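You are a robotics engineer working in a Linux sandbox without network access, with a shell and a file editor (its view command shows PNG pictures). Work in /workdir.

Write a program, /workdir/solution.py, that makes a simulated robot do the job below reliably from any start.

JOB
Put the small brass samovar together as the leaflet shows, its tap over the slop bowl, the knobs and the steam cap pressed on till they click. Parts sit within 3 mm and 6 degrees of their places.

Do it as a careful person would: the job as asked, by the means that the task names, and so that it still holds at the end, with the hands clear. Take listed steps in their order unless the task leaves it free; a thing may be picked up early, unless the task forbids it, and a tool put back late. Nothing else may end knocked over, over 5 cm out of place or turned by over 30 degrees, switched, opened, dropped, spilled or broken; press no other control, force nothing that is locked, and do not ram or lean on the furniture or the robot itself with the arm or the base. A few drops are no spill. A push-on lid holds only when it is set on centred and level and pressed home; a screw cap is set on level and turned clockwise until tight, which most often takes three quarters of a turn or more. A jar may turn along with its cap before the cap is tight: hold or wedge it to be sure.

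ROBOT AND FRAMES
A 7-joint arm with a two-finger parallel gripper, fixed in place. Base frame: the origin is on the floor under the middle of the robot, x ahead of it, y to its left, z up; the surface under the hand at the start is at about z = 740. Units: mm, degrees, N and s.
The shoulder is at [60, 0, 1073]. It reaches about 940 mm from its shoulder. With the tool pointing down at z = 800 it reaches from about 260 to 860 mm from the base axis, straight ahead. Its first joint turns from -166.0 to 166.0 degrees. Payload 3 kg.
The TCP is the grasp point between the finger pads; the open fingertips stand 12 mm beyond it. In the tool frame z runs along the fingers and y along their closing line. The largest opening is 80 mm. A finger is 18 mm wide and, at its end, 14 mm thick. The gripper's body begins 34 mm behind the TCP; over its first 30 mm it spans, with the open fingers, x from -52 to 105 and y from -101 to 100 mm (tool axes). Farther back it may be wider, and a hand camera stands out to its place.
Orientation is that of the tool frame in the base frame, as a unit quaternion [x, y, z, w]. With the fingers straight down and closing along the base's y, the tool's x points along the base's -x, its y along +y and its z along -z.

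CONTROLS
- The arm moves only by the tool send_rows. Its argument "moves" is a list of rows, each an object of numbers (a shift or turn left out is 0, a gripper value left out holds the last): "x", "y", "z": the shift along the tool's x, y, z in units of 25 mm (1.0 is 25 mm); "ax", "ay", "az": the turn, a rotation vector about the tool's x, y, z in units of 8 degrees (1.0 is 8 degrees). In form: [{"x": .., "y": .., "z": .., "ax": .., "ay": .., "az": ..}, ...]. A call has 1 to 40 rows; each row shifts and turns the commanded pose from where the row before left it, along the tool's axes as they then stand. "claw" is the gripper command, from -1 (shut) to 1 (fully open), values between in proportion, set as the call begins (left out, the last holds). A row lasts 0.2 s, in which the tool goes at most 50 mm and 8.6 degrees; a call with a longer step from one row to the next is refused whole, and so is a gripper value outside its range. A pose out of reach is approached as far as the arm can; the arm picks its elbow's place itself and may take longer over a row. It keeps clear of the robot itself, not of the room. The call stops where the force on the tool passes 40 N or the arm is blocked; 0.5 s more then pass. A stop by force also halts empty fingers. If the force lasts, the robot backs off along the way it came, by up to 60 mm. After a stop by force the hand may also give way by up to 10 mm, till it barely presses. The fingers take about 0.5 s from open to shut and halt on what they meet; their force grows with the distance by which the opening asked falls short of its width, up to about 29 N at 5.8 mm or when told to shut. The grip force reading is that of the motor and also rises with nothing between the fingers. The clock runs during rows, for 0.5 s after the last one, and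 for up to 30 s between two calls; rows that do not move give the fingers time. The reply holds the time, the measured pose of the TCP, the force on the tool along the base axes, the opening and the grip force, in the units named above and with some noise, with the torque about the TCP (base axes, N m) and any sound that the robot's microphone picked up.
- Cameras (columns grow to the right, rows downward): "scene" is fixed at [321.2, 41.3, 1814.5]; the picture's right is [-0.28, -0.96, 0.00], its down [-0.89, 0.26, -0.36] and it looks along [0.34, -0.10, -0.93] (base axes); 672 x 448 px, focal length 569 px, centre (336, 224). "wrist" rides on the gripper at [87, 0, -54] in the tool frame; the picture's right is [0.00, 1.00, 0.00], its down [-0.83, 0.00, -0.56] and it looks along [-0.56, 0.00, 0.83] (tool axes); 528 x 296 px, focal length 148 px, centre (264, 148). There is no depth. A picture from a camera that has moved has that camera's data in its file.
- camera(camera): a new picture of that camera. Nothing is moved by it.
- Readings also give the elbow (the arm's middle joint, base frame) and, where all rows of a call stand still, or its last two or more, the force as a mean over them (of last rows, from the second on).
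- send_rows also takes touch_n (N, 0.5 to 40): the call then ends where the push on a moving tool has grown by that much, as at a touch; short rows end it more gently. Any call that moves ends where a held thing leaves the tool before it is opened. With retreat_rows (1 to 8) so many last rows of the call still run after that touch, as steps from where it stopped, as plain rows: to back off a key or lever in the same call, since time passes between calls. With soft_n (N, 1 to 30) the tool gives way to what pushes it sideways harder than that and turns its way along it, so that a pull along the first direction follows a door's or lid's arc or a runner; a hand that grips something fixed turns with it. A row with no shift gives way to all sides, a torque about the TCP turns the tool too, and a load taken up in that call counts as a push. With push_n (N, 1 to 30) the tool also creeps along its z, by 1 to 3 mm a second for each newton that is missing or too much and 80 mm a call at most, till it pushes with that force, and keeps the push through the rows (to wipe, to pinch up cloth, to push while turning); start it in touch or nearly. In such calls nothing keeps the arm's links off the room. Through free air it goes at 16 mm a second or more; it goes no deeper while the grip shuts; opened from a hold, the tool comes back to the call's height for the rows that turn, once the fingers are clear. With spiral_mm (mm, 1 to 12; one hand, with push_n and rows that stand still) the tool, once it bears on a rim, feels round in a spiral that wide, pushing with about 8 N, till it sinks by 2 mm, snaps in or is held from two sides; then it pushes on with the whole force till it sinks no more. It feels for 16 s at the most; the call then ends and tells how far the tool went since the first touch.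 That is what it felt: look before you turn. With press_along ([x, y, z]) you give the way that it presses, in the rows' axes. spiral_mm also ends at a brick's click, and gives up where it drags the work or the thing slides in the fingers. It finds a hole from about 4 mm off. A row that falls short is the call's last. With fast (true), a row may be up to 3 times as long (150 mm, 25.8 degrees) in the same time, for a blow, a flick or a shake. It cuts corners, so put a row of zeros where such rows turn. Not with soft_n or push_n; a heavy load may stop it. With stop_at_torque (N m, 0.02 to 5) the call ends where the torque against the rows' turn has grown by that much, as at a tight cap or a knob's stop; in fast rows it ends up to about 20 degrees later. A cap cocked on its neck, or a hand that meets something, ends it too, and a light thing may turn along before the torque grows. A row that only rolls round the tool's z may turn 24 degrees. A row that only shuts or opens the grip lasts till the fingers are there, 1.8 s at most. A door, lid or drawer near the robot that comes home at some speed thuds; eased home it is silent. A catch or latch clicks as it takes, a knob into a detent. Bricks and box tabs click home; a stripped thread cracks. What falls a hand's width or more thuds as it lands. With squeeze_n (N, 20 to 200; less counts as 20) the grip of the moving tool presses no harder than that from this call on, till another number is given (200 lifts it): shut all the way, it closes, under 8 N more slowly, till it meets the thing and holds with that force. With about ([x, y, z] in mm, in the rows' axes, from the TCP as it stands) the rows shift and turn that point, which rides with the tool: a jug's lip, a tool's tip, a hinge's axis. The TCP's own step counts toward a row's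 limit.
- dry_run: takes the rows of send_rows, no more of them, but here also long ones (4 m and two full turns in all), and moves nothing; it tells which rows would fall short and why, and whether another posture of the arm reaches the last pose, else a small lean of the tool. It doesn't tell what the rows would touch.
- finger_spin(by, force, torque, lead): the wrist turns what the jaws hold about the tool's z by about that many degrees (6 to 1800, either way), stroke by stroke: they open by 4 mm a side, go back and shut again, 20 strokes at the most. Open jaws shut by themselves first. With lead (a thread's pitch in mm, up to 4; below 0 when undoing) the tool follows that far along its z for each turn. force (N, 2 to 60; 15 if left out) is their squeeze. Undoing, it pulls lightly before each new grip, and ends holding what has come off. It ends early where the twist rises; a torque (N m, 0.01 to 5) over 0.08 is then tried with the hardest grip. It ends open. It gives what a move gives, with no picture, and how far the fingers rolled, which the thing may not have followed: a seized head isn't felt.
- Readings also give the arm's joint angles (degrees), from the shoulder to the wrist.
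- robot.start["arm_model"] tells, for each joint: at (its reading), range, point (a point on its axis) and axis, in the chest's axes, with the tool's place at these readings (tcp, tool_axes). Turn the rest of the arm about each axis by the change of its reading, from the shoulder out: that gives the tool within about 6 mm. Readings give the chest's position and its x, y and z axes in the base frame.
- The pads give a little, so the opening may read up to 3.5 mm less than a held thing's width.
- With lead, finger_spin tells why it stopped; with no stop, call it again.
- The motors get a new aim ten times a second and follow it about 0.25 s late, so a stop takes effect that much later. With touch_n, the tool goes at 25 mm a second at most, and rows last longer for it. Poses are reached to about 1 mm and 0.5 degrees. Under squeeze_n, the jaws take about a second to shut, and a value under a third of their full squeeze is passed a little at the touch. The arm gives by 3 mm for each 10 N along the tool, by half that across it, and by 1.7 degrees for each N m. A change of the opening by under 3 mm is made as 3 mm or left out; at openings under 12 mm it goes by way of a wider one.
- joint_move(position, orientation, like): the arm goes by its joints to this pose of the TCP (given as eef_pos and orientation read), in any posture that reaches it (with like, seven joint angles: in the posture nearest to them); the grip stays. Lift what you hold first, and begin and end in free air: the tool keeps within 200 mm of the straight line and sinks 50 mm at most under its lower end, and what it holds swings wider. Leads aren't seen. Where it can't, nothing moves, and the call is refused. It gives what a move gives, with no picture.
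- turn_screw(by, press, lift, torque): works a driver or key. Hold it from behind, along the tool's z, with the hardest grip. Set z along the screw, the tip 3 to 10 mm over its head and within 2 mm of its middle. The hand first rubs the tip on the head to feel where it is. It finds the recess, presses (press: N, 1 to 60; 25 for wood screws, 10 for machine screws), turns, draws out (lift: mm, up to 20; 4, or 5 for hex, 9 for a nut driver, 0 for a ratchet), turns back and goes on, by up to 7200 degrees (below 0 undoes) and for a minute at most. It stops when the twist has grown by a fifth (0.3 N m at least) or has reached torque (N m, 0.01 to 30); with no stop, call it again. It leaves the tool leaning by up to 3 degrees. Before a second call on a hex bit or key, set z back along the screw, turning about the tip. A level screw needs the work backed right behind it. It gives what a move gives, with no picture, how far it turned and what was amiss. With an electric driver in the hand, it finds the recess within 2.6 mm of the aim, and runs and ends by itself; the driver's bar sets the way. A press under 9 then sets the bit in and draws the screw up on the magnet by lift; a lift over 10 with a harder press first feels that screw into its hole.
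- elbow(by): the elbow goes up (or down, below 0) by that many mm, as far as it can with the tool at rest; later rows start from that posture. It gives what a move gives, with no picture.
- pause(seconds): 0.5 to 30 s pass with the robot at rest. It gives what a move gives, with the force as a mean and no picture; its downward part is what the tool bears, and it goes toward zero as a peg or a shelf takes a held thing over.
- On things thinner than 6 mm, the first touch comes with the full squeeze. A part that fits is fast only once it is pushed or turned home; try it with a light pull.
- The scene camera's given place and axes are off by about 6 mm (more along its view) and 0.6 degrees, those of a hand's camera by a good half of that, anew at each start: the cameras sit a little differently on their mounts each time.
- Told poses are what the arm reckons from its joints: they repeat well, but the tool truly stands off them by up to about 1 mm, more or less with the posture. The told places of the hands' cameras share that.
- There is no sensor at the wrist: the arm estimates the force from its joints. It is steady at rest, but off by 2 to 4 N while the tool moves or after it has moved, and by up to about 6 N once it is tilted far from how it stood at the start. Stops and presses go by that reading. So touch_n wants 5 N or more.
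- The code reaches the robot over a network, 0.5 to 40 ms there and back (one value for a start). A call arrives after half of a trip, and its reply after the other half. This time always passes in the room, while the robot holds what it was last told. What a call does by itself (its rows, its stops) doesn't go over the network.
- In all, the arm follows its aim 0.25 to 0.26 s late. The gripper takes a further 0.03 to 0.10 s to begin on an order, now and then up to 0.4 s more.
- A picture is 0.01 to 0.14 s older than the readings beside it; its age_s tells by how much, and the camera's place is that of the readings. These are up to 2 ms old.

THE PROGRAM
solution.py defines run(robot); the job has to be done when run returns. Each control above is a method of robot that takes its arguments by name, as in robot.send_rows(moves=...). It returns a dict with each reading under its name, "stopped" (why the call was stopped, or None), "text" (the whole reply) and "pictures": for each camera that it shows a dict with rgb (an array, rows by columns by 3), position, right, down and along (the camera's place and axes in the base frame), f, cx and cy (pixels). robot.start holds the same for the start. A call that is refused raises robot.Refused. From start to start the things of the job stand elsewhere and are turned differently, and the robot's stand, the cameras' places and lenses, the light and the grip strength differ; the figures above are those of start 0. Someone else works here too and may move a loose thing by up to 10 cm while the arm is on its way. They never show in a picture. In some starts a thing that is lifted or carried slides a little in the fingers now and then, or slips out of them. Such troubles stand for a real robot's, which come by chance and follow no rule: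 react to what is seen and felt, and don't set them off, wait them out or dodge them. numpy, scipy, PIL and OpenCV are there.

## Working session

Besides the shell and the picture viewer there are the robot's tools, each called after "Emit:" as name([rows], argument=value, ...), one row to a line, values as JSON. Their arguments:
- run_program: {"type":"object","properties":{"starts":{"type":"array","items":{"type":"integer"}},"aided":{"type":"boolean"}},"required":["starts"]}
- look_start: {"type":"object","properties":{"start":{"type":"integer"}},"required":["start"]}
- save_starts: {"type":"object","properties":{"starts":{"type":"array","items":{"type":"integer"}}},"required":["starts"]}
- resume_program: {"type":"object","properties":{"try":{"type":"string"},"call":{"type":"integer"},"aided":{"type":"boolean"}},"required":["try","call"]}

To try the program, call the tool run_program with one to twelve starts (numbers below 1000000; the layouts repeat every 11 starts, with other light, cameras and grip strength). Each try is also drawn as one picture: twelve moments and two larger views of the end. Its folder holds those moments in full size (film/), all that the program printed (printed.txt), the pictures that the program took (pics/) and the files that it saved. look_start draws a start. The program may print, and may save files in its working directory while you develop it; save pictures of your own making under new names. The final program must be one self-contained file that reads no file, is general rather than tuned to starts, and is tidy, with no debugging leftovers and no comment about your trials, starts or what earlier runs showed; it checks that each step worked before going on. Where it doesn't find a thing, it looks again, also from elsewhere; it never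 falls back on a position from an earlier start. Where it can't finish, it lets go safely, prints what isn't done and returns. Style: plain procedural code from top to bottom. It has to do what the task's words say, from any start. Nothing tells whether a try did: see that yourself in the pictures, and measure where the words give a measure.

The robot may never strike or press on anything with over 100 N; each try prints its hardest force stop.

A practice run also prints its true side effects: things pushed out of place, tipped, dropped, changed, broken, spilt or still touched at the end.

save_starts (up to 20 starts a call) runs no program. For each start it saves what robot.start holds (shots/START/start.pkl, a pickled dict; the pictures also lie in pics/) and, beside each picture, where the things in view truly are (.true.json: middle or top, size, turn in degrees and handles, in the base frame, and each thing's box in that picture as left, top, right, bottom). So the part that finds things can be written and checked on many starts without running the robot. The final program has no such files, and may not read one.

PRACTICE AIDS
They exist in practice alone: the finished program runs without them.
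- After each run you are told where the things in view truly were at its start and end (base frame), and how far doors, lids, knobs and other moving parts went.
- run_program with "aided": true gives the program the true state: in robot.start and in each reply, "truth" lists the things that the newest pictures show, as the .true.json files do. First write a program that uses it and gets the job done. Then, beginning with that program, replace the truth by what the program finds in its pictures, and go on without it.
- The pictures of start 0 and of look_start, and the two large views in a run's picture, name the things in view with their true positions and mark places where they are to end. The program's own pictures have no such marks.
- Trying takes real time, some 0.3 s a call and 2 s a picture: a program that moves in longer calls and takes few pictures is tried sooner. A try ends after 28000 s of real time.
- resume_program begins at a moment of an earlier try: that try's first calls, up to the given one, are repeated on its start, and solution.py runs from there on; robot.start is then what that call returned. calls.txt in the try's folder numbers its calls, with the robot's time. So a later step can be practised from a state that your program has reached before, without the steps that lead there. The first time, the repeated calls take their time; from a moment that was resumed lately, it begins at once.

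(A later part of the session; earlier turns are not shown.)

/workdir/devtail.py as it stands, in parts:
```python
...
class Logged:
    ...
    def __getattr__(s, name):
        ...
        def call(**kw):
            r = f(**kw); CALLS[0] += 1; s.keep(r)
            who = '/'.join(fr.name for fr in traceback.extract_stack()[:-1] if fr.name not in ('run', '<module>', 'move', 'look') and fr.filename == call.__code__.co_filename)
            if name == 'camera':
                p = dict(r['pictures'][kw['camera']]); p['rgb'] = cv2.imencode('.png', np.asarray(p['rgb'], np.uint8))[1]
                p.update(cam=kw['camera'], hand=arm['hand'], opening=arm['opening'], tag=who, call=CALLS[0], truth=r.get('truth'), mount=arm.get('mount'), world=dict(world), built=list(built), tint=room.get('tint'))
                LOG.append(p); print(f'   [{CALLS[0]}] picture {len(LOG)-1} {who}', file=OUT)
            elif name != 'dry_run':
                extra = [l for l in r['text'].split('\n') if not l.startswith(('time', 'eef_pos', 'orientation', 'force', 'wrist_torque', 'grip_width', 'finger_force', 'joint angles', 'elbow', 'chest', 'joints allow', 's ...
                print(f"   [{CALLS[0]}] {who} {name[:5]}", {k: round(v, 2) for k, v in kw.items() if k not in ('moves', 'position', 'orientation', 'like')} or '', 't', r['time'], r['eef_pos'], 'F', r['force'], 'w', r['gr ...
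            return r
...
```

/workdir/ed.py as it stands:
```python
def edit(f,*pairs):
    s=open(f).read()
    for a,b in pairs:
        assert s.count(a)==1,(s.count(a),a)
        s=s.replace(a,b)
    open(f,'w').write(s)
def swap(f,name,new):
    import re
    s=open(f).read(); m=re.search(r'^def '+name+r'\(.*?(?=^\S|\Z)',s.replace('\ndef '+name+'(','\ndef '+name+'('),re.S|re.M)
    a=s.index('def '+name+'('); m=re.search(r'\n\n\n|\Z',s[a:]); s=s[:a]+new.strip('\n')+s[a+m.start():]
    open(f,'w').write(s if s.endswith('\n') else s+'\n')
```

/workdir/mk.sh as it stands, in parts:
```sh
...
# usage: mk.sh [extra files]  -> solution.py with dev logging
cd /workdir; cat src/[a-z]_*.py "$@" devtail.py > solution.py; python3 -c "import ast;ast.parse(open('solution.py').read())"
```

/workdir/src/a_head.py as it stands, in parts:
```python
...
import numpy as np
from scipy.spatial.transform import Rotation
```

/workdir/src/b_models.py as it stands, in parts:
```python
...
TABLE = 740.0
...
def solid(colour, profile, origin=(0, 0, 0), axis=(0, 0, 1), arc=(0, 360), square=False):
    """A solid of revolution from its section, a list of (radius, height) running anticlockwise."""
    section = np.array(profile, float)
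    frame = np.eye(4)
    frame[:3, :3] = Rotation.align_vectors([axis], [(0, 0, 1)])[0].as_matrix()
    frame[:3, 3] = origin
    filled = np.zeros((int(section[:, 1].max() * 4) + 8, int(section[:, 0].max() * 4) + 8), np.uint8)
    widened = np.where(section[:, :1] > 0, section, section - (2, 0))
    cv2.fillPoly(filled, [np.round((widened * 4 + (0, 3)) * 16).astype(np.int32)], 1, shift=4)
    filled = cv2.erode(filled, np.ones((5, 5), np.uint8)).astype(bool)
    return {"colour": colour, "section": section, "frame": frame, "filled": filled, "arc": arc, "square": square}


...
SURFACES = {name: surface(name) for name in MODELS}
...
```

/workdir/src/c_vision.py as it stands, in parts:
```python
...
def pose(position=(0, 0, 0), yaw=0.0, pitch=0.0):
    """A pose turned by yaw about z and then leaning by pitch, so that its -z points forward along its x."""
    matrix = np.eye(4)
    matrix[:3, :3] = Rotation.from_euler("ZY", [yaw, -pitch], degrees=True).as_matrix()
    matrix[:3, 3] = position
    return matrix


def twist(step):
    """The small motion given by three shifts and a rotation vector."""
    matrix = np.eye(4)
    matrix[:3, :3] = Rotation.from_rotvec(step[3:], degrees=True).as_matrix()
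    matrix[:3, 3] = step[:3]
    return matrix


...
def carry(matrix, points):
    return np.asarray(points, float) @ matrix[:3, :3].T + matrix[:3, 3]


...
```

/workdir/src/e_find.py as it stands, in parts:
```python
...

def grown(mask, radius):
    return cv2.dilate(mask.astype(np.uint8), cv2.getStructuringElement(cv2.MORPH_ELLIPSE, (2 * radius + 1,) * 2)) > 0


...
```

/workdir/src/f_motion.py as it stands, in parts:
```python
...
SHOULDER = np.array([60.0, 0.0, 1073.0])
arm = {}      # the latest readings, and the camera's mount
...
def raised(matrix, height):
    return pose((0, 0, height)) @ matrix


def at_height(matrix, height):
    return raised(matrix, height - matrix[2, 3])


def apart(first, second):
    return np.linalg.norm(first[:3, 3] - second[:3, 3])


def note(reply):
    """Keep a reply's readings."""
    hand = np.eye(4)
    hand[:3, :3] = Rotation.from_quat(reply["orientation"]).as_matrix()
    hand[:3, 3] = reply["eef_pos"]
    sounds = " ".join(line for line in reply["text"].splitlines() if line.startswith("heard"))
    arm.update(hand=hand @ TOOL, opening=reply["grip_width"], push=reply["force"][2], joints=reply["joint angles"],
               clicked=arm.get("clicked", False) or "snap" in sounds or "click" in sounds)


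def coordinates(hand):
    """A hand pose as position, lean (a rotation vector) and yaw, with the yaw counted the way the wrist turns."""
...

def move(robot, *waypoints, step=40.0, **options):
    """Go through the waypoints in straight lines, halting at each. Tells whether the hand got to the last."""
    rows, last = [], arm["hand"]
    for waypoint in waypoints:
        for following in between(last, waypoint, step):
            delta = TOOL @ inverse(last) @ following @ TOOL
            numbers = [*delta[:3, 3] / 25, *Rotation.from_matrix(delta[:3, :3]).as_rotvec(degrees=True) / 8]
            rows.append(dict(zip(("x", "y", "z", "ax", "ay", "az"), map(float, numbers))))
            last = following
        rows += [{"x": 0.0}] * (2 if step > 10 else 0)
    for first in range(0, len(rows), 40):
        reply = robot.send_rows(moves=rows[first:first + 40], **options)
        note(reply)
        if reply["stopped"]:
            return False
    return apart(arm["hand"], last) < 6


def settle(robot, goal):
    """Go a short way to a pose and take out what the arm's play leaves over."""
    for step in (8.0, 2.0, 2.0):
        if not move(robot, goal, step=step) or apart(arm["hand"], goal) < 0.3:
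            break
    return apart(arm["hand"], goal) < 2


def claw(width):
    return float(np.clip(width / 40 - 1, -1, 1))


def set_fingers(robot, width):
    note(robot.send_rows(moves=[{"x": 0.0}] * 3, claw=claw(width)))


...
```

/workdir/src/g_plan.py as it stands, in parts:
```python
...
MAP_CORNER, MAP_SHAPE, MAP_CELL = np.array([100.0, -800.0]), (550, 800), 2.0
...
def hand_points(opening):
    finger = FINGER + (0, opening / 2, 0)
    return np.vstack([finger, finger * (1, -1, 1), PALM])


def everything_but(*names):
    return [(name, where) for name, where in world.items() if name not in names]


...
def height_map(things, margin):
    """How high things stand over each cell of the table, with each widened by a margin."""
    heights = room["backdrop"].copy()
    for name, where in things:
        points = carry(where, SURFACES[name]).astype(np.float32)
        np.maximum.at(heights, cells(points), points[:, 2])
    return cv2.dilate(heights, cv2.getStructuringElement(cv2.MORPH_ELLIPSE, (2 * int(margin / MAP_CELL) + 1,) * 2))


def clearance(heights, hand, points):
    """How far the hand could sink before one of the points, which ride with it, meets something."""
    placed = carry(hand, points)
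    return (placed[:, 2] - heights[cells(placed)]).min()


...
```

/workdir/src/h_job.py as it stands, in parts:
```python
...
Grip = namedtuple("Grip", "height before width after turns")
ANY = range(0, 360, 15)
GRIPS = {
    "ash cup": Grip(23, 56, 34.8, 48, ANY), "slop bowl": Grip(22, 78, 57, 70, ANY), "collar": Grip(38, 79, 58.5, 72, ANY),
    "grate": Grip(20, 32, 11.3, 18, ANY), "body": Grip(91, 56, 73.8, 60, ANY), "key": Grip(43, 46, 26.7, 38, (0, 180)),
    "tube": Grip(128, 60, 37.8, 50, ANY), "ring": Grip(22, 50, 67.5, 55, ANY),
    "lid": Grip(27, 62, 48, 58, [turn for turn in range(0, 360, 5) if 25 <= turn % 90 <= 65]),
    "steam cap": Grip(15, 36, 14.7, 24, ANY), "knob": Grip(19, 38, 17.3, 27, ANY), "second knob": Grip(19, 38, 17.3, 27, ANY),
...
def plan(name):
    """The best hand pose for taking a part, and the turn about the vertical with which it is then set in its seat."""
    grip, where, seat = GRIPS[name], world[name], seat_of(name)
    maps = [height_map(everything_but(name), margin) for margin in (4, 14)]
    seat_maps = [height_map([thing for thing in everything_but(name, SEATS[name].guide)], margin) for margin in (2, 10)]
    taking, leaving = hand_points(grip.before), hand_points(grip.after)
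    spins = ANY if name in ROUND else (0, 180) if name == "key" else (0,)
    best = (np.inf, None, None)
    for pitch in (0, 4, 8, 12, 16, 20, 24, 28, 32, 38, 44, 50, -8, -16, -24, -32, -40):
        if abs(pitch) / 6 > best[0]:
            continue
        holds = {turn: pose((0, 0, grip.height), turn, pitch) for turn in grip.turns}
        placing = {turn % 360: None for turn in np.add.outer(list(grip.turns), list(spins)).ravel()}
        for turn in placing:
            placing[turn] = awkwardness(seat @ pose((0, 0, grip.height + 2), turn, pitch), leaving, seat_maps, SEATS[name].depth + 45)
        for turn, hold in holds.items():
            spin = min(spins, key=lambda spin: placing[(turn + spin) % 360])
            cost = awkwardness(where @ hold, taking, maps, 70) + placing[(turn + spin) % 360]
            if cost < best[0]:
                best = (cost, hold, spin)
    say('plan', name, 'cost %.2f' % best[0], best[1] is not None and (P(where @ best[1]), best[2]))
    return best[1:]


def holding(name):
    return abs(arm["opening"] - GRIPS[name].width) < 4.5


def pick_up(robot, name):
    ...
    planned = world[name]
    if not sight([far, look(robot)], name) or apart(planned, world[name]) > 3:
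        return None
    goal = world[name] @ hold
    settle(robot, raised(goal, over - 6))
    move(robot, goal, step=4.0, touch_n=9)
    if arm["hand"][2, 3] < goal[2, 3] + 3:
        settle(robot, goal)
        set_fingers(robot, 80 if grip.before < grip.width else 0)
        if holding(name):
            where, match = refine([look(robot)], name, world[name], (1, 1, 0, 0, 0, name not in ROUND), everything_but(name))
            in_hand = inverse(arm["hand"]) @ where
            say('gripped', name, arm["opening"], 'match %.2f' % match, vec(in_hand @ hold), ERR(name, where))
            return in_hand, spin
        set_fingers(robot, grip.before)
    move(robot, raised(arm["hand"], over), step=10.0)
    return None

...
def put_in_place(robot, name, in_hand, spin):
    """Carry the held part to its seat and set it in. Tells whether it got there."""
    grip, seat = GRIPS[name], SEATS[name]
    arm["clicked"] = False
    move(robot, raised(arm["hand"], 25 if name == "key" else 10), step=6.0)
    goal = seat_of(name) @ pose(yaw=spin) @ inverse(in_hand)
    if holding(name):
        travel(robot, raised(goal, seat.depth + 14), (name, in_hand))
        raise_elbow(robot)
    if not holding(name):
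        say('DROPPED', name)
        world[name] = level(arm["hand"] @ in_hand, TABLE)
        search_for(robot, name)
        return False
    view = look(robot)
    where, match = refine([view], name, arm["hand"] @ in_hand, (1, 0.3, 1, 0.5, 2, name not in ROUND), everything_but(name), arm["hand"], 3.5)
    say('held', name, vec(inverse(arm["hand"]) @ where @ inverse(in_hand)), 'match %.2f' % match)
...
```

```bash
cd /workdir; grep -v '^   ' runs/017_start4/trace.txt | cut -c1-260
```

```text
[12] survey [ 1.5 -1.8  3.   0.5 -0.   0. ] [('slop bowl', 'err [0.8 0.7 0. ]'), ('key block', ''), ('china lid', 'err [0.9 0.6 0. ]'), ('ash cup', 'err [0.8 0.3 0. ]'), ('stand', 'err [0.5 0.1 0. ] -1.3'), ('knob', 'err [ 0. -0.  0.]'), ('grate', 'err [ 0.2 -
[12] plan ash cup cost 0.00 ('[550.8 252.3 763. ] yaw 30 tilt 0', 330)
[14] sight ash cup [550.3 252.4 740. ] yaw -0 tilt 0 match 0.54 shape 0.92 err [0.3 0.4 0. ]
[16] sight ash cup [550.2 252.3 740. ] yaw -0 tilt 0 match 0.57 shape 0.93 err [0.2 0.3 0. ]
[25] gripped ash cup 33.9 match 0.54 [-0.1  0.   0.4 -0.2  0.2  0.1] err [-0.4  0.6  0. ]
[28] held ash cup [ 0.6  0.3 -0.3  0.  -0.3  0. ] match 0.58
[28] stack ['stand'] [-0.5  0.4  0.   0.   0.   0.1] match 0.44
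[32] lowered (0, 0) short -0.3 off [-0.1 -0.1] -1.4
[36] placed ash cup [-0.5 -0.8  0.   0.   0.   0. ] match 0.44 free [ 0.7  0.4 -0.3  0.6 -0.9 -0. ] 0.47 err [-0.5 -0.   0. ]
[36] plan slop bowl cost 0.00 ('[534.8  45.7 762. ] yaw -0 tilt 0', 0)
[38] sight slop bowl [533.9  45.8 740. ] yaw -0 tilt 0 match 0.53 shape 0.95 err [-0.1  0.8  0. ]
[40] sight slop bowl [534.5  45.8 740. ] yaw -0 tilt 0 match 0.46 shape 0.90 err [0.5 0.8 0. ]
[49] gripped slop bowl 57.0 match 0.60 [-0.6  0.3 -0.   0.  -0.3 -0.1] err [0.3 0.5 0. ]
[52] held slop bowl [ 0.7  0.  -0.2 -0.   0.1 -0. ] match 0.57
[52] stack ['stand'] [0.5 0.1 0.  0.  0.  0.1] match 0.32
[56] lowered (0, 0) short -0.4 off [-0.3 -1.2] -3.8
[60] placed slop bowl [-0.9 -1.3  0.   0.   0.   0. ] match 0.34 free [ 0.9  0.1 -1.3 -0.1  0.5  0. ] 0.49 err [-0.3  0.2  0.5]
[60] plan collar cost 0.00 ('[465.4 249.7 778. ] yaw 30 tilt 0', 330)
[63] sight collar [464.7 250.2 740. ] yaw -0 tilt 0 match 0.37 shape 0.80 err [-0.3  1.2  0. ]
[65] sight collar [464.9 250.1 740. ] yaw -0 tilt 0 match 0.32 shape 0.91 err [-0.1  1.1  0. ]
[74] gripped collar 58.5 match 0.30 [ 0.3  0.1  0.8  0.1 -0.3 -0.1] err [-0.1  0.2  0. ]
[77] held collar [-0.7 -0.1  0.6  0.  -0.   0. ] match 0.38
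[77] stack ['stand'] [-0.6 -0.3 -0.   0.   0.  -0.2] match 0.46
[81] lowered (0, 0) short 0.5 off [0.7 0.1] -1.4
[85] placed collar [0.8 0.7 0.  0.  0.  0. ] match 0.38 free [-0.3 -0.   1.1  0.6 -0.6  0. ] 0.44 err [0.2 0.5 0. ]
[85] plan grate cost 0.00 ('[574.2 439.  760. ] yaw 45 tilt 0', 315)
[87] sight grate [571.6 437.9 740. ] yaw -0 tilt 0 match 0.05 shape 0.00 err [ -1.4 -78.1   0. ]
[91] search grate [(np.float64(0.85), '[572.5 516.4 740. ] yaw -0 tilt 0'), (np.float64(0.35), '[781.8 256.4 740. ] yaw -0 tilt 0'), (np.float64(0.27), '[771.9 259.1 740. ] yaw -0 tilt 0')]
[91] plan grate cost 0.00 ('[572.5 516.4 760. ] yaw 45 tilt 0', 315)
[94] sight grate [573.  516.3 740. ] yaw -0 tilt 0 match 0.49 shape 0.95 err [-0.   0.3  0. ]
[96] sight grate [572.8 516.4 740. ] yaw -0 tilt 0 match 0.45 shape 0.95 err [-0.2  0.4  0. ]
[105] gripped grate 11.1 match 0.34 [-0.7  0.2  1.  -0.1 -0.1  0.3] err [-0.1  0.   0. ]
[108] held grate [ 0.1 -0.2  0.2 -0.2 -0.6  0. ] match 0.37
[108] stack ['collar'] [-0.1 -0.2  0.   0.   0.   0. ] match 0.41
[110] lowered (0, 0) short 0.4 off [-0.3  0.4] -3.5
[114] placed grate [-0.4  0.   0.   0.   0.   0. ] match 0.39 free [-0.5 -0.5  0.8 -0.8  0.2 -0. ] 0.42 err [ 0.9 -0.3  0. ]
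[114] plan body cost 0.01 ('[779.1 225.3 831. ] yaw 5 tilt 0', 0)
[116] sight body [778.6 225.3 740. ] yaw 5 tilt 0 match 0.40 shape 0.75 err [-0.3 -0.   0. ] 0.2
[118] sight body [778.7 225.3 740. ] yaw 5 tilt 0 match 0.39 shape 0.82 err [-0.2  0.1  0. ] 0.2
[125] gripped body 73.8 match 0.32 [ 0.1  0.3  0.3 -0.  -0.2 -0. ] err [-0.   0.2  0. ] 0.3
[128] held body [-0.7 -0.2  0.3 -0.   0.2 -0.4] match 0.33
[128] stack ['collar'] [0.4 0.1 0.  0.  0.  0. ] match 0.27
[132] lowered (0, 0) short 0.2 off [-0.5 -0. ] -8.0
[136] placed body [ 0.2 -0.6  0.   0.   0.  -0. ] match 0.40 free [-0.4 -0.2  0.2 -0.2  0.2 -0. ] 0.41 err [-0.4  0.1  0. ] -0.3
[136] plan key cost 0.37 ('[535.4 -87.9 789. ] yaw 60 tilt 0', 0)
[138] sight key [534.6 -87.3 746. ] yaw 155 tilt 0 match 0.41 shape 0.51 err [0.6 0.7 0. ] -177.1
[138] plan key cost 0.02 ('[534.6 -87.3 789. ] yaw -25 tilt 0', 180)
[141] sight key [534.3 -87.7 746. ] yaw 155 tilt 0 match 0.39 shape 0.52 err [0.3 0.3 0. ] -177.0
[149] gripped key 26.7 match 0.42 [ 0.6 -0.1  0.2 -0.2  0.1  0. ] err [0.6 0.1 0. ] -178.1
[152] held key [-0.7  0.2  0.   0.1  0.7 -0.1] match 0.36
[152] stack ['body'] [-0.9  0.1  0.   0.   0.   0.3] match 0.34
[156] lowered (0, 0) short -0.1 off [0.  0.3] -1.4
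[160] placed key [-0.1 -0.7  0.   0.   0.  -0. ] match 0.49 free [ 0.  -0.3  0.7 -0.3  0.7  0. ] 0.48 err [-0.1  1.   0. ] -178.0
[160] plan tube cost 4.63 ('[844.2 363.9 868. ] yaw 30 tilt 24', 330)
[162] sight tube [845.  364.3 740. ] yaw -0 tilt 0 match 0.36 shape 0.90 err [1.  1.3 0. ]
[164] sight tube [845.  364.1 740. ] yaw -0 tilt 0 match 0.32 shape 0.93 err [1.  1.1 0. ]
[173] gripped tube 37.8 match 0.39 [-0.   0.3 -0.2 -0.3  0.1  0.3] err [1.7 0.6 0. ]
[176] held tube [ 0.9 -0.2  0.2  0.2  1.3  0. ] match 0.67
[176] stack ['body'] [ 1.  -0.2  0.   0.   0.  -0.1] match 0.43
[180] lowered (0, 0) short 0.7 off [ 0.3 -0.6] -0.6
[184] placed tube [2.  0.8 0.  0.  0.  0. ] match 0.43 free [-0.7 -0.5 -0.7 -0.5  0.7  0. ] 0.48 err [1.8 0.3 0. ]
[184] plan ring cost 3.83 ('[ 840.  -165.7  762. ] yaw -15 tilt 8', 15)
[186] sight ring [ 840.4 -165.4  740. ] yaw -0 tilt 0 match 0.42 shape 0.87 err [0.4 0.6 0. ]
[188] sight ring [ 840.6 -165.4  740. ] yaw -0 tilt 0 match 0.43 shape 0.88 err [0.6 0.6 0. ]
[198] plan ring cost 3.83 ('[ 840.6 -165.4  762. ] yaw -15 tilt 8', 15)
[200] sight ring [ 840.7 -165.3  740. ] yaw -0 tilt 0 match 0.41 shape 0.88 err [-0.3  0.7  0. ]
[202] sight ring [ 840.7 -165.4  740. ] yaw -0 tilt 0 match 0.40 shape 0.87 err [-0.3  0.6  0. ]
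[211] gripped ring 67.2 match 0.42 [ 0.4  0.1 -0.7 -0.   0.2  0.2] err [0.1 0.2 0. ]
[214] held ring [-0.4  0.1  0.9  0.2  0.5  0. ] match 0.09
[214] stack ['body'] [-0.4 -0.   0.   0.   0.  -0.3] match 0.43
[218] lowered (0, 0) short -0.5 off [-0.1 -0.3] -2.1
[222] placed ring [-0.1 -0.3  0.   0.   0.   0. ] match 0.13 free [-0.6  0.2 -0.5  0.8  1.4 -0. ] 0.18 err [-90.7 176.2 139. ]
[222] plan lid cost 10.42 ('[ 834.6 -345.2  767. ] yaw 133 tilt 24', 0)
[224] sight lid [ 834.5 -345.2  740. ] yaw 2 tilt 0 match 0.54 shape 0.89 err [ 0.5 -0.2  0. ] -0.2
[226] sight lid [ 834.5 -345.1  740. ] yaw 2 tilt 0 match 0.54 shape 0.91 err [ 0.5 -0.1  0. ] -0.4
[235] gripped lid 47.4 match 0.49 [ 0.2 -0.4 -0.  -0.   0.3 -0.2] err [0.  0.9 0. ] 0.4
[238] held lid [-0.7 -0.2 -0.7 -0.1 -0.   0.1] match 0.37
[238] stack ['ring'] [ 0.  -0.2  0.   0.   0.   0. ] match 0.25
[240] lowered (0, 0) short -0.5 off [-0.2  0.1] -4.0
[244] placed lid [-0.2  0.5  0.   0.   0.  -0.9] match 0.23 free [-0.3 -0.1  0.5  0.1  1.3  0. ] 0.25 err [ 0.2  0.6 10. ] 3.9
[244] plan steam cap cost 0.02 ('[ 590.7 -319.5  755. ] yaw -15 tilt 0', 15)
[246] sight steam cap [ 588.7 -317.8  740. ] yaw -0 tilt 0 match 0.42 shape 0.86 
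[248] sight steam cap [ 589.2 -318.2  740. ] yaw -0 tilt 0 match 0.41 shape 0.92 
[257] gripped steam cap 15.3 match 0.38 [-0.3 -0.1  0.2 -0.3 -0.3 -0.4] 
[260] held steam cap [ 0.2  0.1 -0.6  0.  -1.5  0. ] match 0.40
[260] stack ['lid'] [-0.5 -0.3  0.   0.   0.  -0.1] match 0.14
[262] lowered (0, 0) short -0.4 off [ 0.2 -0.1] -2.4
[269] pressed False 4.6 [ 0.3 -0.1 -3.1]
[280] pressed False -1.9 [-0.2  0.  -4.9]
[283] placed steam cap [-1.3 -0.   0.   0.   0.   0. ] match 0.13 free [-0.2 -0.4 -0.1  0.1  0.1 -0. ] 0.17 
[283] plan knob cost 0.48 ('[ 484. -168.  759.] yaw -15 tilt 0', 300)
[285] sight knob [ 483.2 -167.6  740. ] yaw -0 tilt 0 match 0.63 shape 0.77 err [-0.8  0.4  0. ]
[287] sight knob [ 483.7 -168.   740. ] yaw -0 tilt 0 match 0.57 shape 0.89 err [-0.3 -0.   0. ]
[296] gripped knob 17.4 match 0.41 [ 0.2  0.  -0.2  0.4 -0.1  0.4] err [-0.5  0.3  0. ]
[299] DROPPED knob
[303] search knob [(np.float64(0.48), '[542.2  66.8 740. ] yaw -0 tilt 0')]
[305] search knob [(np.float64(0.43), '[542.   66.7 740. ] yaw -0 tilt 0'), (np.float64(0.43), '[541.9  66.6 740. ] yaw -0 tilt 0'), (np.float64(0.43), '[542.   66.7 740. ] yaw -0 tilt 0')]
[307] search knob [(np.float64(0.43), '[542.   66.7 740. ] yaw -0 tilt 0'), (np.float64(0.43), '[541.9  66.6 740. ] yaw -0 tilt 0'), (np.float64(0.43), '[542.   66.7 740. ] yaw -0 tilt 0')]
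[309] search knob [(np.float64(0.45), '[543.2  66.1 740. ] yaw -0 tilt 0'), (np.float64(0.44), '[542.8  66.2 740. ] yaw -0 tilt 0'), (np.float64(0.44), '[543.   66.1 740. ] yaw -0 tilt 0')]
[311] search knob [(np.float64(0.47), '[543.  66. 740.] yaw -0 tilt 0'), (np.float64(0.0), '[783.7 114.6 740. ] yaw -0 tilt 0')]
[313] search knob [(np.float64(0.55), '[543.3  66.1 740. ] yaw -0 tilt 0'), (np.float64(0.42), '[544.2  62.6 740. ] yaw -0 tilt 0'), (np.float64(0.0), '[783.2 113.8 740. ] yaw -0 tilt 0')]
[313] plan knob cost 0.48 ('[543.3  66.1 759. ] yaw 15 tilt 0', 270)
[315] sight knob [541.   60.8 740. ] yaw -0 tilt 0 match 0.25 shape 0.50 err [-4.  -4.2  4. ]
[317] sight knob [541.5  61.3 740. ] yaw -0 tilt 0 match 0.21 shape 0.55 err [-3.5 -3.7  4. ]
[327] plan knob cost 0.48 ('[541.5  61.3 759. ] yaw -0 tilt 0', 285)
[330] sight knob [541.7  65.4 740. ] yaw -0 tilt 0 match 0.31 shape 0.56 err [-5.3  2.4  4. ]
[332] sight knob [541.7  65.3 740. ] yaw -0 tilt 0 match 0.24 shape 0.56 err [-5.3  2.3  4. ]
[341] plan knob cost 0.48 ('[541.7  65.3 759. ] yaw 15 tilt 0', 270)
[343] sight knob [542.7  66.6 740. ] yaw -0 tilt 0 match 0.29 shape 0.61 err [-5.3  1.6  4. ]
[345] sight knob [540.5  66.  740. ] yaw -0 tilt 0 match 0.16 shape 0.63 err [-7.5  1.   4. ]
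[345] plan knob cost 0.48 ('[542.7  66.6 759. ] yaw 15 tilt 0', 270)
[347] sight knob [543.9  62.1 740. ] yaw -0 tilt 0 match 0.25 shape 0.56 err [-4.1 -2.9  4. ]
[349] sight knob [544.1  62.2 740. ] yaw -0 tilt 0 match 0.22 shape 0.59 err [-3.9 -2.8  4. ]
[358] plan knob cost 0.49 ('[544.1  62.2 759. ] yaw -0 tilt 0', 285)
[361] sight knob [544.5  66.3 740. ] yaw -0 tilt 0 match 0.29 shape 0.61 err [-4.5  2.3  4. ]
[363] sight knob [542.4  66.3 740. ] yaw -0 tilt 0 match 0.13 shape 0.59 err [-6.6  2.3  4. ]
[364] END built 10 pictures 81 cpu 40
```

View /workdir/runs/017_start4/film.png

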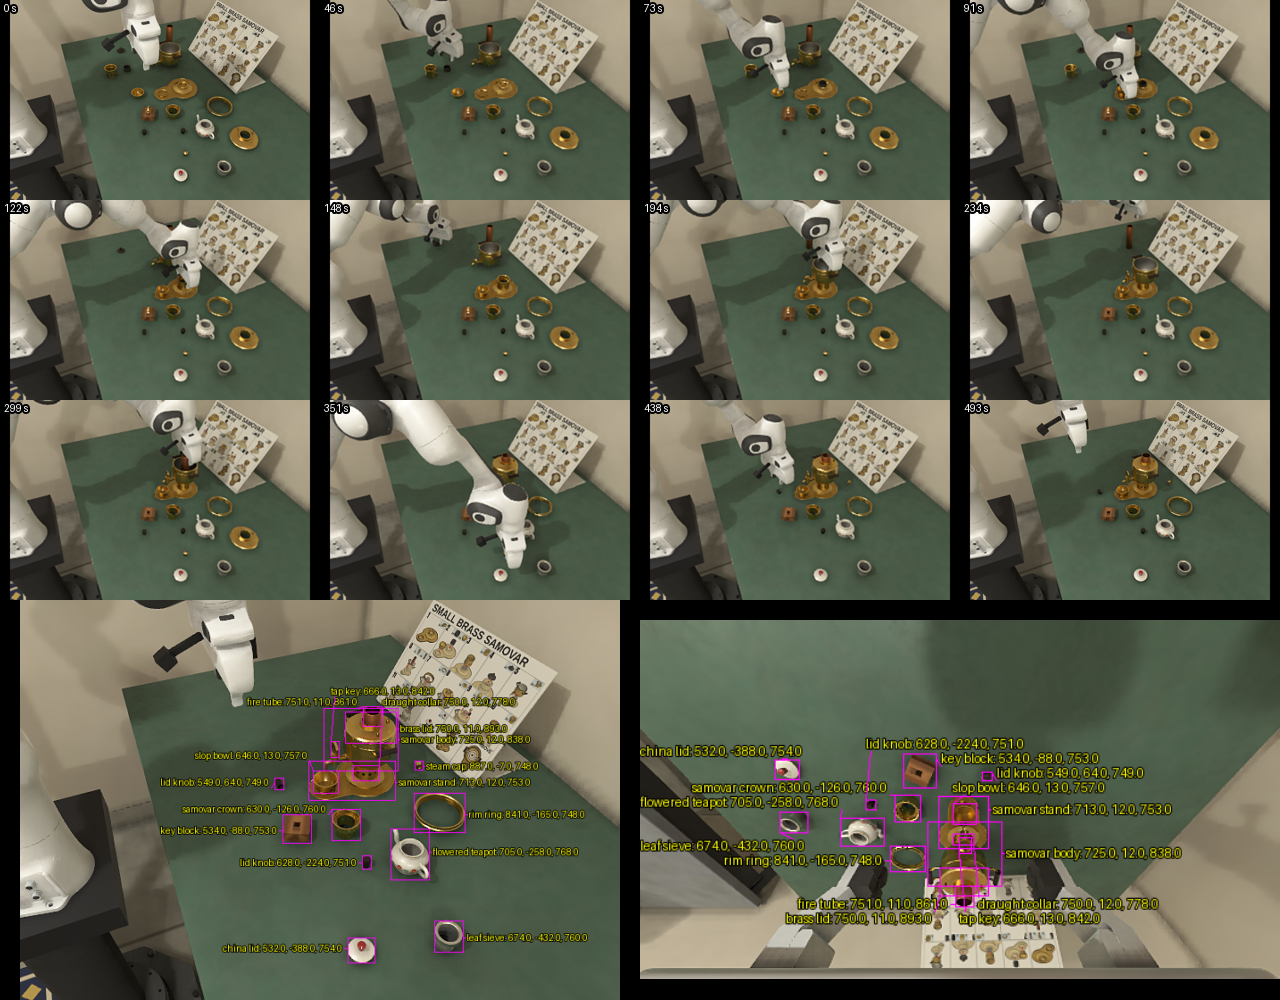

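```bash
cd /workdir; awk '/\[184\] plan/,/\[222\] plan/' runs/017_start4/trace.txt | cut -c1-250; echo; awk '/\[296\] gripped/,/\[303\] search/' runs/017_start4/trace.txt | cut -c1-350; grep -n "ring" x1.py x2.py | head -20
```

```text
[184] plan ring cost 3.83 ('[ 840.  -165.7  762. ] yaw -15 tilt 8', 15)
   [185] pick_up/travel send_ {'claw': 0.25} t 266.0 [839.7, -166.2, 825.7] F [-0.1, 1.1, -3.5] w 49.8 q [-9, 60, -4, 64, 4, 48, 2]  
   [186] picture 44 pick_up
[186] sight ring [ 840.4 -165.4  740. ] yaw -0 tilt 0 match 0.42 shape 0.87 err [0.4 0.6 0. ]
   [187] pick_up send_  t 267.6 [840.7, -165.2, 781.3] F [2.3, 1.4, -2.6] w 49.8 q [-10, 66, -4, 60, 4, 47, 1]  
   [188] picture 45 pick_up
[188] sight ring [ 840.6 -165.4  740. ] yaw -0 tilt 0 match 0.43 shape 0.88 err [0.6 0.6 0. ]
   [189] pick_up/settle send_  t 268.5 [840.5, -165.3, 774.6] F [0.5, 1.6, -3.1] w 49.8 q [-10, 66, -4, 59, 4, 47, 2]  
   [190] pick_up/settle send_  t 269.2 [840.2, -165.7, 775.0] F [-1.1, -0.4, -3.2] w 49.8 q [-10, 66, -4, 60, 4, 46, 2]  
   [191] pick_up/settle send_  t 270.0 [840.3, -165.7, 775.2] F [-1.4, 0.1, -3.3] w 49.8 q [-10, 66, -4, 60, 4, 46, 2]  
   [192] pick_up send_ {'touch_n': 9} t 271.3 [841.1, -165.5, 762.0] F [1.8, 1.5, -1.9] w 49.8 q [-10, 68, -4, 58, 4, 46, 1]  
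   [193] pick_up/settle send_  t 272.0 [841.1, -165.4, 762.0] F [1.4, 2.3, -3.0] w 49.8 q [-9, 68, -4, 58, 4, 46, 2]  
   [194] pick_up/settle send_  t 272.8 [840.5, -165.1, 762.1] F [1.0, 1.0, -4.0] w 49.8 q [-10, 68, -4, 59, 4, 45, 1]  
   [195] pick_up/settle send_  t 273.5 [840.4, -165.0, 761.9] F [0.3, 1.9, -3.6] w 49.8 q [-10, 68, -4, 59, 4, 45, 2]  
   [196] pick_up/set_fingers send_ {'claw': 1.0} t 279.4 [840.2, -165.0, 762.7] F [0.0, 1.2, 0.0] w 72.6 q [-10, 68, -4, 59, 4, 45, 2]  
   [197] pick_up/set_fingers send_ {'claw': 0.25} t 281.0 [840.6, -165.1, 762.2] F [0.9, 1.6, -3.2] w 49.5 q [-10, 68, -4, 59, 4, 46, 2]  
   [198] pick_up send_  t 281.9 [840.5, -164.8, 780.3] F [1.3, 1.6, -3.8] w 49.5 q [-9, 65, -4, 60, 4, 46, 2]  
[198] plan ring cost 3.83 ('[ 840.6 -165.4  762. ] yaw -15 tilt 8', 15)
   [199] pick_up/travel send_ {'claw': 0.25} t 284.6 [840.0, -166.1, 826.9] F [-0.7, 0.9, -1.6] w 49.5 q [-9, 60, -4, 63, 4, 49, 1]  
   [200] picture 46 pick_up
[200] sight ring [ 840.7 -165.3  740. ] yaw -0 tilt 0 match 0.41 shape 0.88 err [-0.3  0.7  0. ]
   [201] pick_up send_  t 286.4 [840.5, -164.6, 780.2] F [-0.5, 1.1, -2.8] w 49.5 q [-10, 65, -4, 60, 4, 46, 2]  
   [202] picture 47 pick_up
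[202] sight ring [ 840.7 -165.4  740. ] yaw -0 tilt 0 match 0.40 shape 0.87 err [-0.3  0.6  0. ]
   [203] pick_up/settle send_  t 287.4 [841.4, -165.9, 775.5] F [0.2, 0.3, -2.8] w 49.5 q [-10, 66, -4, 59, 4, 46, 1]  
   [204] pick_up/settle send_  t 288.1 [840.7, -165.0, 775.2] F [0.5, -0.7, -3.4] w 49.5 q [-9, 66, -4, 60, 4, 46, 2]  
   [205] pick_up/settle send_  t 288.8 [840.6, -164.9, 775.0] F [0.5, -0.8, -3.2] w 49.5 q [-9, 66, -4, 60, 4, 46, 2]  
   [206] pick_up send_ {'touch_n': 9} t 290.1 [840.5, -166.1, 761.9] F [0.0, -0.9, -2.9] w 49.5 q [-10, 68, -4, 58, 4, 46, 1]  
   [207] pick_up/settle send_  t 290.9 [840.8, -165.0, 761.9] F [0.6, 0.1, -3.1] w 49.5 q [-10, 68, -4, 58, 4, 46, 2]  
   [208] pick_up/settle send_  t 291.6 [840.2, -165.7, 761.7] F [0.2, 1.4, -2.9] w 49.5 q [-10, 68, -4, 59, 4, 45, 1]  
   [209] pick_up/settle send_  t 292.3 [840.9, -164.8, 761.9] F [0.4, 1.8, -3.0] w 49.5 q [-10, 68, -4, 59, 4, 45, 1]  
   [210] pick_up/set_fingers send_ {'claw': 1.0} t 293.1 [840.7, -164.8, 762.6] F [0.9, 0.6, -1.6] w 67.2 q [-10, 68, -4, 59, 4, 45, 2] STOP stopped in row 1: the force on the tool passed its limit at 40 N (the readings are from af 
   [211] picture 48 pick_up
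[211] gripped ring 67.2 match 0.42 [ 0.4  0.1 -0.7 -0.   0.2  0.2] err [0.1 0.2 0. ]
   [212] put_in_place send_  t 294.2 [840.8, -164.7, 772.7] F [1.0, 1.6, -2.6] w 67.2 q [-10, 66, -4, 60, 4, 46, 2]  
   [213] put_in_place/travel send_  t 299.3 [749.9, 11.7, 921.6] F [0.5, 0.3, -2.8] w 67.2 q [1, 30, 0, 101, 0, 40, 3]  
   [214] picture 49 put_in_place
[214] held ring [-0.4  0.1  0.9  0.2  0.5  0. ] match 0.09
[214] stack ['body'] [-0.4 -0.   0.   0.   0.  -0.3] match 0.43
   [215] put_in_place/lower/settle send_  t 300.4 [750.6, 11.7, 911.3] F [0.0, 1.6, -1.7] w 67.2 q [2, 31, 0, 101, -1, 39, 3]  
   [216] put_in_place/lower/settle send_  t 301.1 [750.5, 11.7, 910.4] F [0.6, 1.1, -2.6] w 67.2 q [1, 31, 0, 102, 0, 39, 3]  
   [217] put_in_place/lower/settle send_  t 301.9 [750.5, 11.3, 910.8] F [-0.1, -0.4, -3.6] w 67.2 q [2, 31, 0, 102, -1, 39, 3]  
   [218] put_in_place/lower send_ {'touch_n': 8} t 303.4 [750.4, 11.1, 900.3] F [0.4, 0.5, -2.1] w 67.2 q [2, 32, 0, 102, -1, 38, 3]  
[218] lowered (0, 0) short -0.5 off [-0.1 -0.3] -2.1
   [219] put_in_place/set_fingers send_ {'claw': 0.38} t 304.7 [750.3, 11.1, 900.3] F [0.4, 0.6, -2.3] w 55.2 q [2, 32, 0, 102, -1, 38, 3]  
   [220] put_in_place send_  t 305.9 [750.8, 10.8, 917.8] F [1.2, -0.2, -2.6] w 55.2 q [1, 30, 0, 101, -1, 40, 3]  
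   [221] put_in_place send_ {'claw': 1.0} t 307.2 [750.9, 11.0, 941.4] F [0.9, 0.6, -2.3] w 80.1 q [2, 28, 0, 101, -1, 42, 3]  
   [222] picture 50 put_in_place
[222] placed ring [-0.1 -0.3  0.   0.   0.   0. ] match 0.13 free [-0.6  0.2 -0.5  0.8  1.4 -0. ] 0.18 err [-90.7 176.2 139. ]
[222] plan lid cost 10.42 ('[ 834.6 -345.2  767. ] yaw 133 tilt 24', 0)

[296] gripped knob 17.4 match 0.41 [ 0.2  0.  -0.2  0.4 -0.1  0.4] err [-0.5  0.3  0. ]
   [297] put_in_place send_  t 402.9 [482.7, -167.8, 769.2] F [-0.7, 0.9, -2.6] w 17.4 q [-14, 23, -6, 144, 9, 13, -12]  
   [298] put_in_place/travel send_  t 406.4 [541.2, 52.6, 807.0] F [1.2, 0.9, -2.3] w 0.0 q [24, 20, -16, 139, 15, 22, 72] STOP stopped in row 15: the held thing left the tool; the commanded pose is now the measured on 
   [299] put_in_place/raise_elbow elbow {'by': 150} t 407.2 [541.4, 52.5, 807.1] F [1.1, 0.7, -2.3] w 0.0 q [24, 20, -16, 139, 15, 22, 72]  ['out of reach, approached as far as the arm can: row 1']
[299] DROPPED knob
   [300] put_in_place/search_for/travel send_ {'claw': 1.0} t 411.9 [551.2, 52.3, 929.8] F [0.3, 1.9, -2.5] w 79.8 q [24, 4, -18, 138, 2, 39, 2]  
   [301] picture 64 put_in_place/search_for
   [302] put_in_place/search_for/travel send_ {'claw': 1.0} t 414.8 [501.7, 142.1, 929.8] F [1.5, 0.3, -3.1] w 79.8 q [30, -1, -12, 144, -1, 38, 10]  
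   [303] picture 65 put_in_place/search_for
[303] search knob [(np.float64(0.48), '[542.2  66.8 740. ] yaw -0 tilt 0')]
x1.py:2:NAMES={'stand':'samovar stand','slop bowl':'slop bowl','ash cup':'ash cup','collar':'draught collar','grate':'fire grate','body':'samovar body','tube':'fire tube','key':'tap key','ring':'rim ring','lid':'brass lid','crown':'samovar crown','teapot':'flowered teapot','sieve':'leaf sieve','china lid':'china lid','knob':'lid knob','steam cap':'steam cap'}
x1.py:27:    if n in('body','lid','ring','teapot'): where=w2; grip=gp()
x2.py:2:HEIGHT={'slop bowl':22,'ash cup':22,'collar':38,'grate':19,'body':91,'key':43,'tube':128,'ring':18,'lid':27,'crown':36,'teapot':59,'sieve':42,'china lid':26,'knob':19}
x2.py:15:    todo.sort(key=lambda e:bearing_of(e[2][:3,3]))
x2.py:18:        g=pose(T[:3,3]+(0,0,HEIGHT[n]),bearing_of(T[:3,3]),pitch)
x2.py:20:        if abs(bearing_of(T[:3,3]))<90 and (T[1,3]<100 or n in('body','tube')):
```

```bash
cd /workdir; cat t14.py; python3 - <<'E'
from ed import *
edit('src/a_head.py',("from scipy.spatial.transform","from scipy.sparse import coo_matrix\nfrom scipy.sparse.csgraph import dijkstra\nfrom scipy.spatial.transform"))
edit('src/f_motion.py',
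('''opening=reply["grip_width"], push=reply["force"][2], joints=reply["joint angles"],
               clicked''','''opening=reply["grip_width"], squeeze=abs(reply["finger_force"]),
               push=reply["force"][2], joints=reply["joint angles"],
               clicked'''))
swap('src/f_motion.py','between','''
def placed_at(numbers):
    return twist(numbers[:6]) @ pose(yaw=numbers[6])


def between(first, last, step):
    """Hand poses on the straight way from one pose to another, at most step mm and 8 degrees apart."""
    start, change = coordinates(first), coordinates(last) - coordinates(first)
    count = int(max(np.linalg.norm(change[:3]) / step, (np.linalg.norm(change[3:6]) + abs(change[6])) / 8)) + 1
    return [placed_at(here) for here in np.linspace(start, start + change, count + 1)[1:]]
''')
edit('src/f_motion.py',('''def move(robot, *waypoints, step=40.0, **options):
    """Go through the waypoints in straight lines, halting at each. Tells whether the hand got to the last."""''','''def move(robot, *waypoints, step=40.0, halts=True, **options):
    """Go through the waypoints in straight lines. Tells whether the hand got to the last."""'''),
('''        rows += [{"x": 0.0}] * (2 if step > 10 else 0)
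''','''        if step > 10 and (halts or waypoint is waypoints[-1]):
            rows += [{"x": 0.0}] * 2
'''),
('''    for step in (8.0, 2.0, 2.0):
        if not move(robot, goal, step=step) or apart(arm["hand"], goal) < 0.3:''','''    for step in (8.0, 2.0):
        if not move(robot, goal, step=step) or apart(arm["hand"], goal) < 0.5:'''),
('''    note(robot.send_rows(moves=[{"x": 0.0}] * 3, claw=claw(width)))
''','''    reply = robot.send_rows(moves=[{"x": 0.0}] * 3, claw=claw(width))
    note(reply)
    return not reply["stopped"]
'''))
edit('src/g_plan.py',('''    return cv2.dilate(heights, cv2.getStructuringElement(cv2.MORPH_ELLIPSE, (2 * int(margin / MAP_CELL) + 1,) * 2))
''','''    return widened(heights, margin / MAP_CELL)
'''))
edit('src/e_find.py',('''def grown(mask, radius):
    return cv2.dilate(mask.astype(np.uint8), cv2.getStructuringElement(cv2.MORPH_ELLIPSE, (2 * radius + 1,) * 2)) > 0
''','''def widened(image, radius):
    return cv2.dilate(image, cv2.getStructuringElement(cv2.MORPH_ELLIPSE, (2 * int(radius) + 1,) * 2))


def grown(mask, radius):
    return widened(mask.astype(np.uint8), radius) > 0
'''))
edit('src/c_vision.py') 
edit('src/b_models.py',("widened = np.where","past_axis = np.where"),("(widened * 4","(past_axis * 4"))
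swap('src/g_plan.py','route','''
def swept_levels(offsets, heights, cell):
    """How high the TCP must be over each cell for points that ride with it to clear, however the hand is turned."""
    radii = np.hypot(offsets[:, 0], offsets[:, 1])
    return np.max([widened(heights, (inner + 8) / cell + 0.5) - offsets[radii >= inner, 2].min()
                   for inner in np.arange(0, radii.max(), 8)], axis=0)


def cheapest_way(costs, levels, first, last):
    """The cells along the cheapest way over a grid, where a step costs by its cell, its length and its climb."""
    numbers = np.arange(costs.size).reshape(costs.shape)
    sources, targets, weights = [], [], []
    for step in ((0, 1), (1, 0), (1, 1), (1, -1), (1, 2), (2, 1), (1, -2), (2, -1)):
        here, there = numbers[2:-2, 2:-2].ravel(), np.roll(numbers, np.negative(step), (0, 1))[2:-2, 2:-2].ravel()
        length = np.hypot(np.hypot(*step), levels.flat[here] - levels.flat[there])
        sources, targets = sources + [here], targets + [there]
        weights.append(length * (costs.flat[here] + costs.flat[there]))
    graph = coo_matrix((np.concatenate(weights), (np.concatenate(sources), np.concatenate(targets))), (costs.size,) * 2)
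    previous = dijkstra(graph, directed=False, indices=numbers[last], return_predecessors=True)[1]
    way = [numbers[first]]
    while previous[way[-1]] >= 0:
        way.append(previous[way[-1]])
    return np.column_stack(np.unravel_index(way, costs.shape))


def route(goal, name, in_hand):
    """Hand poses on a way to the goal that keeps a held part low, and over bare table as far as can be."""
    start, end, cell = coordinates(arm["hand"]), coordinates(goal), 3 * MAP_CELL
    heights = height_map(everything_but(name), 10)[::3, ::3]
    load = carry(arm["hand"] @ in_hand, SURFACES[name][::5]) - start[:3]
    body = carry(arm["hand"], hand_points(arm["opening"])) - start[:3]
    levels = np.maximum(swept_levels(load, heights, cell) + 10, swept_levels(body, heights, cell) + 8)
    ground = np.dstack(np.indices(heights.shape)) * cell + MAP_CORNER
    out = np.linalg.norm(ground - SHOULDER[:2], axis=2)
    farthest = max(np.linalg.norm(np.array([start, end])[:, :2] - SHOULDER[:2], axis=1).max(), 680)
    crowded = cv2.GaussianBlur(np.float32(widened(heights, 2) > TABLE), (0, 0), 3)
    costs = 25 + levels - levels.min() + 80 * crowded + 10 * np.maximum(0, np.maximum(out - farthest, 380 - out))
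    first, last = (tuple(np.round((numbers[:2] - MAP_CORNER) / cell).astype(int)) for numbers in (start, end))
    way = cheapest_way(costs, levels / cell, first, last)
    places = np.vstack([start[:2], ground[tuple(way[1:-1].T)], end[:2]])
    needed = levels[tuple(np.vstack([first, way[1:-1], last]).T)]
    along = np.concatenate([[0], np.linalg.norm(np.diff(places, axis=0), axis=1).cumsum()])
    needed[-1] = max(needed[-1], end[2])
    needed = np.max(needed - 2.5 * abs(along - along[:, None]), axis=1)
    ease = np.cumsum((farthest + 20 - np.linalg.norm(places - SHOULDER[:2], axis=1)).clip(10, 200) ** 2)
    turns = start[3:] + np.outer((ease - ease[0]) / (ease[-1] - ease[0]), end[3:] - start[3:])
    return [placed_at(numbers) for numbers in np.column_stack([places, needed, turns])] + [goal]
''')
swap('src/g_plan.py','travel','''
def travel(robot, goal, **options):
    """Take the empty hand to a pose, over everything that is in the way."""
    points, heights = hand_points(80), height_map(everything_but(), 12)
    top = max(hand[2, 3] - clearance(heights, hand, points) + 20 for hand in between(arm["hand"], goal, 14.0))
    top = max(top, arm["hand"][2, 3], goal[2, 3])
    return move(robot, at_height(arm["hand"], top), at_height(goal, top), goal, **options)
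''')
edit('src/h_job.py',
('''        travel(robot, raised(goal, seat.depth + 14), (name, in_hand))
''','''        move(robot, *route(raised(goal, seat.depth + 14), name, in_hand), step=20.0, halts=False)
'''),
('25 if name == "key" else 10','25 if name == "key" else 8'),
('''    return abs(arm["opening"] - GRIPS[name].width) < 4.5''','''    return abs(arm["opening"] - GRIPS[name].width) < 4.5 and arm["squeeze"] > 8'''),
('"ring": Grip(22, 50, 67.5, 55, ANY)','"ring": Grip(23, 56, 72.6, 60, ANY)'),
('''        holds = {turn: pose((0, 0, grip.height), turn, pitch) for turn in grip.turns}''','''        height = grip.height - 12 + 12 * np.cos(np.radians(pitch)) + 9 * np.sin(np.radians(abs(pitch)))
        holds = {turn: pose((0, 0, height), turn, pitch) for turn in grip.turns}'''),
('pose((0, 0, grip.height + 2), turn, pitch)','pose((0, 0, height + 2), turn, pitch)'),
('''        set_fingers(robot, 80 if grip.before < grip.width else 0)
        if holding(name):''','''        if set_fingers(robot, 80 if grip.before < grip.width else 0) and holding(name):'''))
edit('devtail.py',("'w', r['grip_width'],","'w', r['grip_width'], r['finger_force'],"))
E
grep -h "finger_force\|'w'" runs/01[0-4]*/printed.txt | head -3; grep -h -i "ring" runs/01[0-4]*/printed.txt | head -10
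```

```text
from gba import *
C,insts=pickle.load(open('truth15.pkl','rb')); ims=[]
import io,contextlib
for s in range(11,22):
    V=[view_of(p,C[s]) for p in LOGS[s][1:7]]; tt=table_tint(V[1]); world.clear()
    for v in V: add_colours(v,tt)
    for I in insts:
        if I['start']==s and 3 in I['pics']: world['second knob' if I['name'] in world else I['name']]=I['T0']
    world['key block']=raised(world['key'],-6); world.setdefault('steam cap',pose((560,-300,740))); room['backdrop']=find_backdrop(V)
    h=height_map(everything_but(),2); ims.append(cv2.resize(np.uint8(np.clip(h-740,0,100)*2.5)[::-1,::-1],None,fx=.5,fy=.5)); out=[]
    for n in SEATS:
        if n not in world: world[n]=pose((480,-200,740))
        with contextlib.redirect_stdout(io.StringIO()) as f: hold,spin=plan(n)
        if hold is None: out.append(n+' NONE')
        else: out.append(f"{n[:5]} {f.getvalue().split('cost ')[1][:3]} {yaw_of(world[n]@hold):.0f}>{yaw_of(seat_of(n)@pose(yaw=spin)@hold):.0f} p{tilt_of(hold):.0f}")
        world[n]=seat_of(n)
    print(s,np.argwhere(room['backdrop'][:,250:550]>741).min(0)[0]*2+100,' | '.join(out),flush=True)
sheet(ims,4)
===== ring [ 840. -166.  740.] yaw 3.0 tilt 0.0
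```

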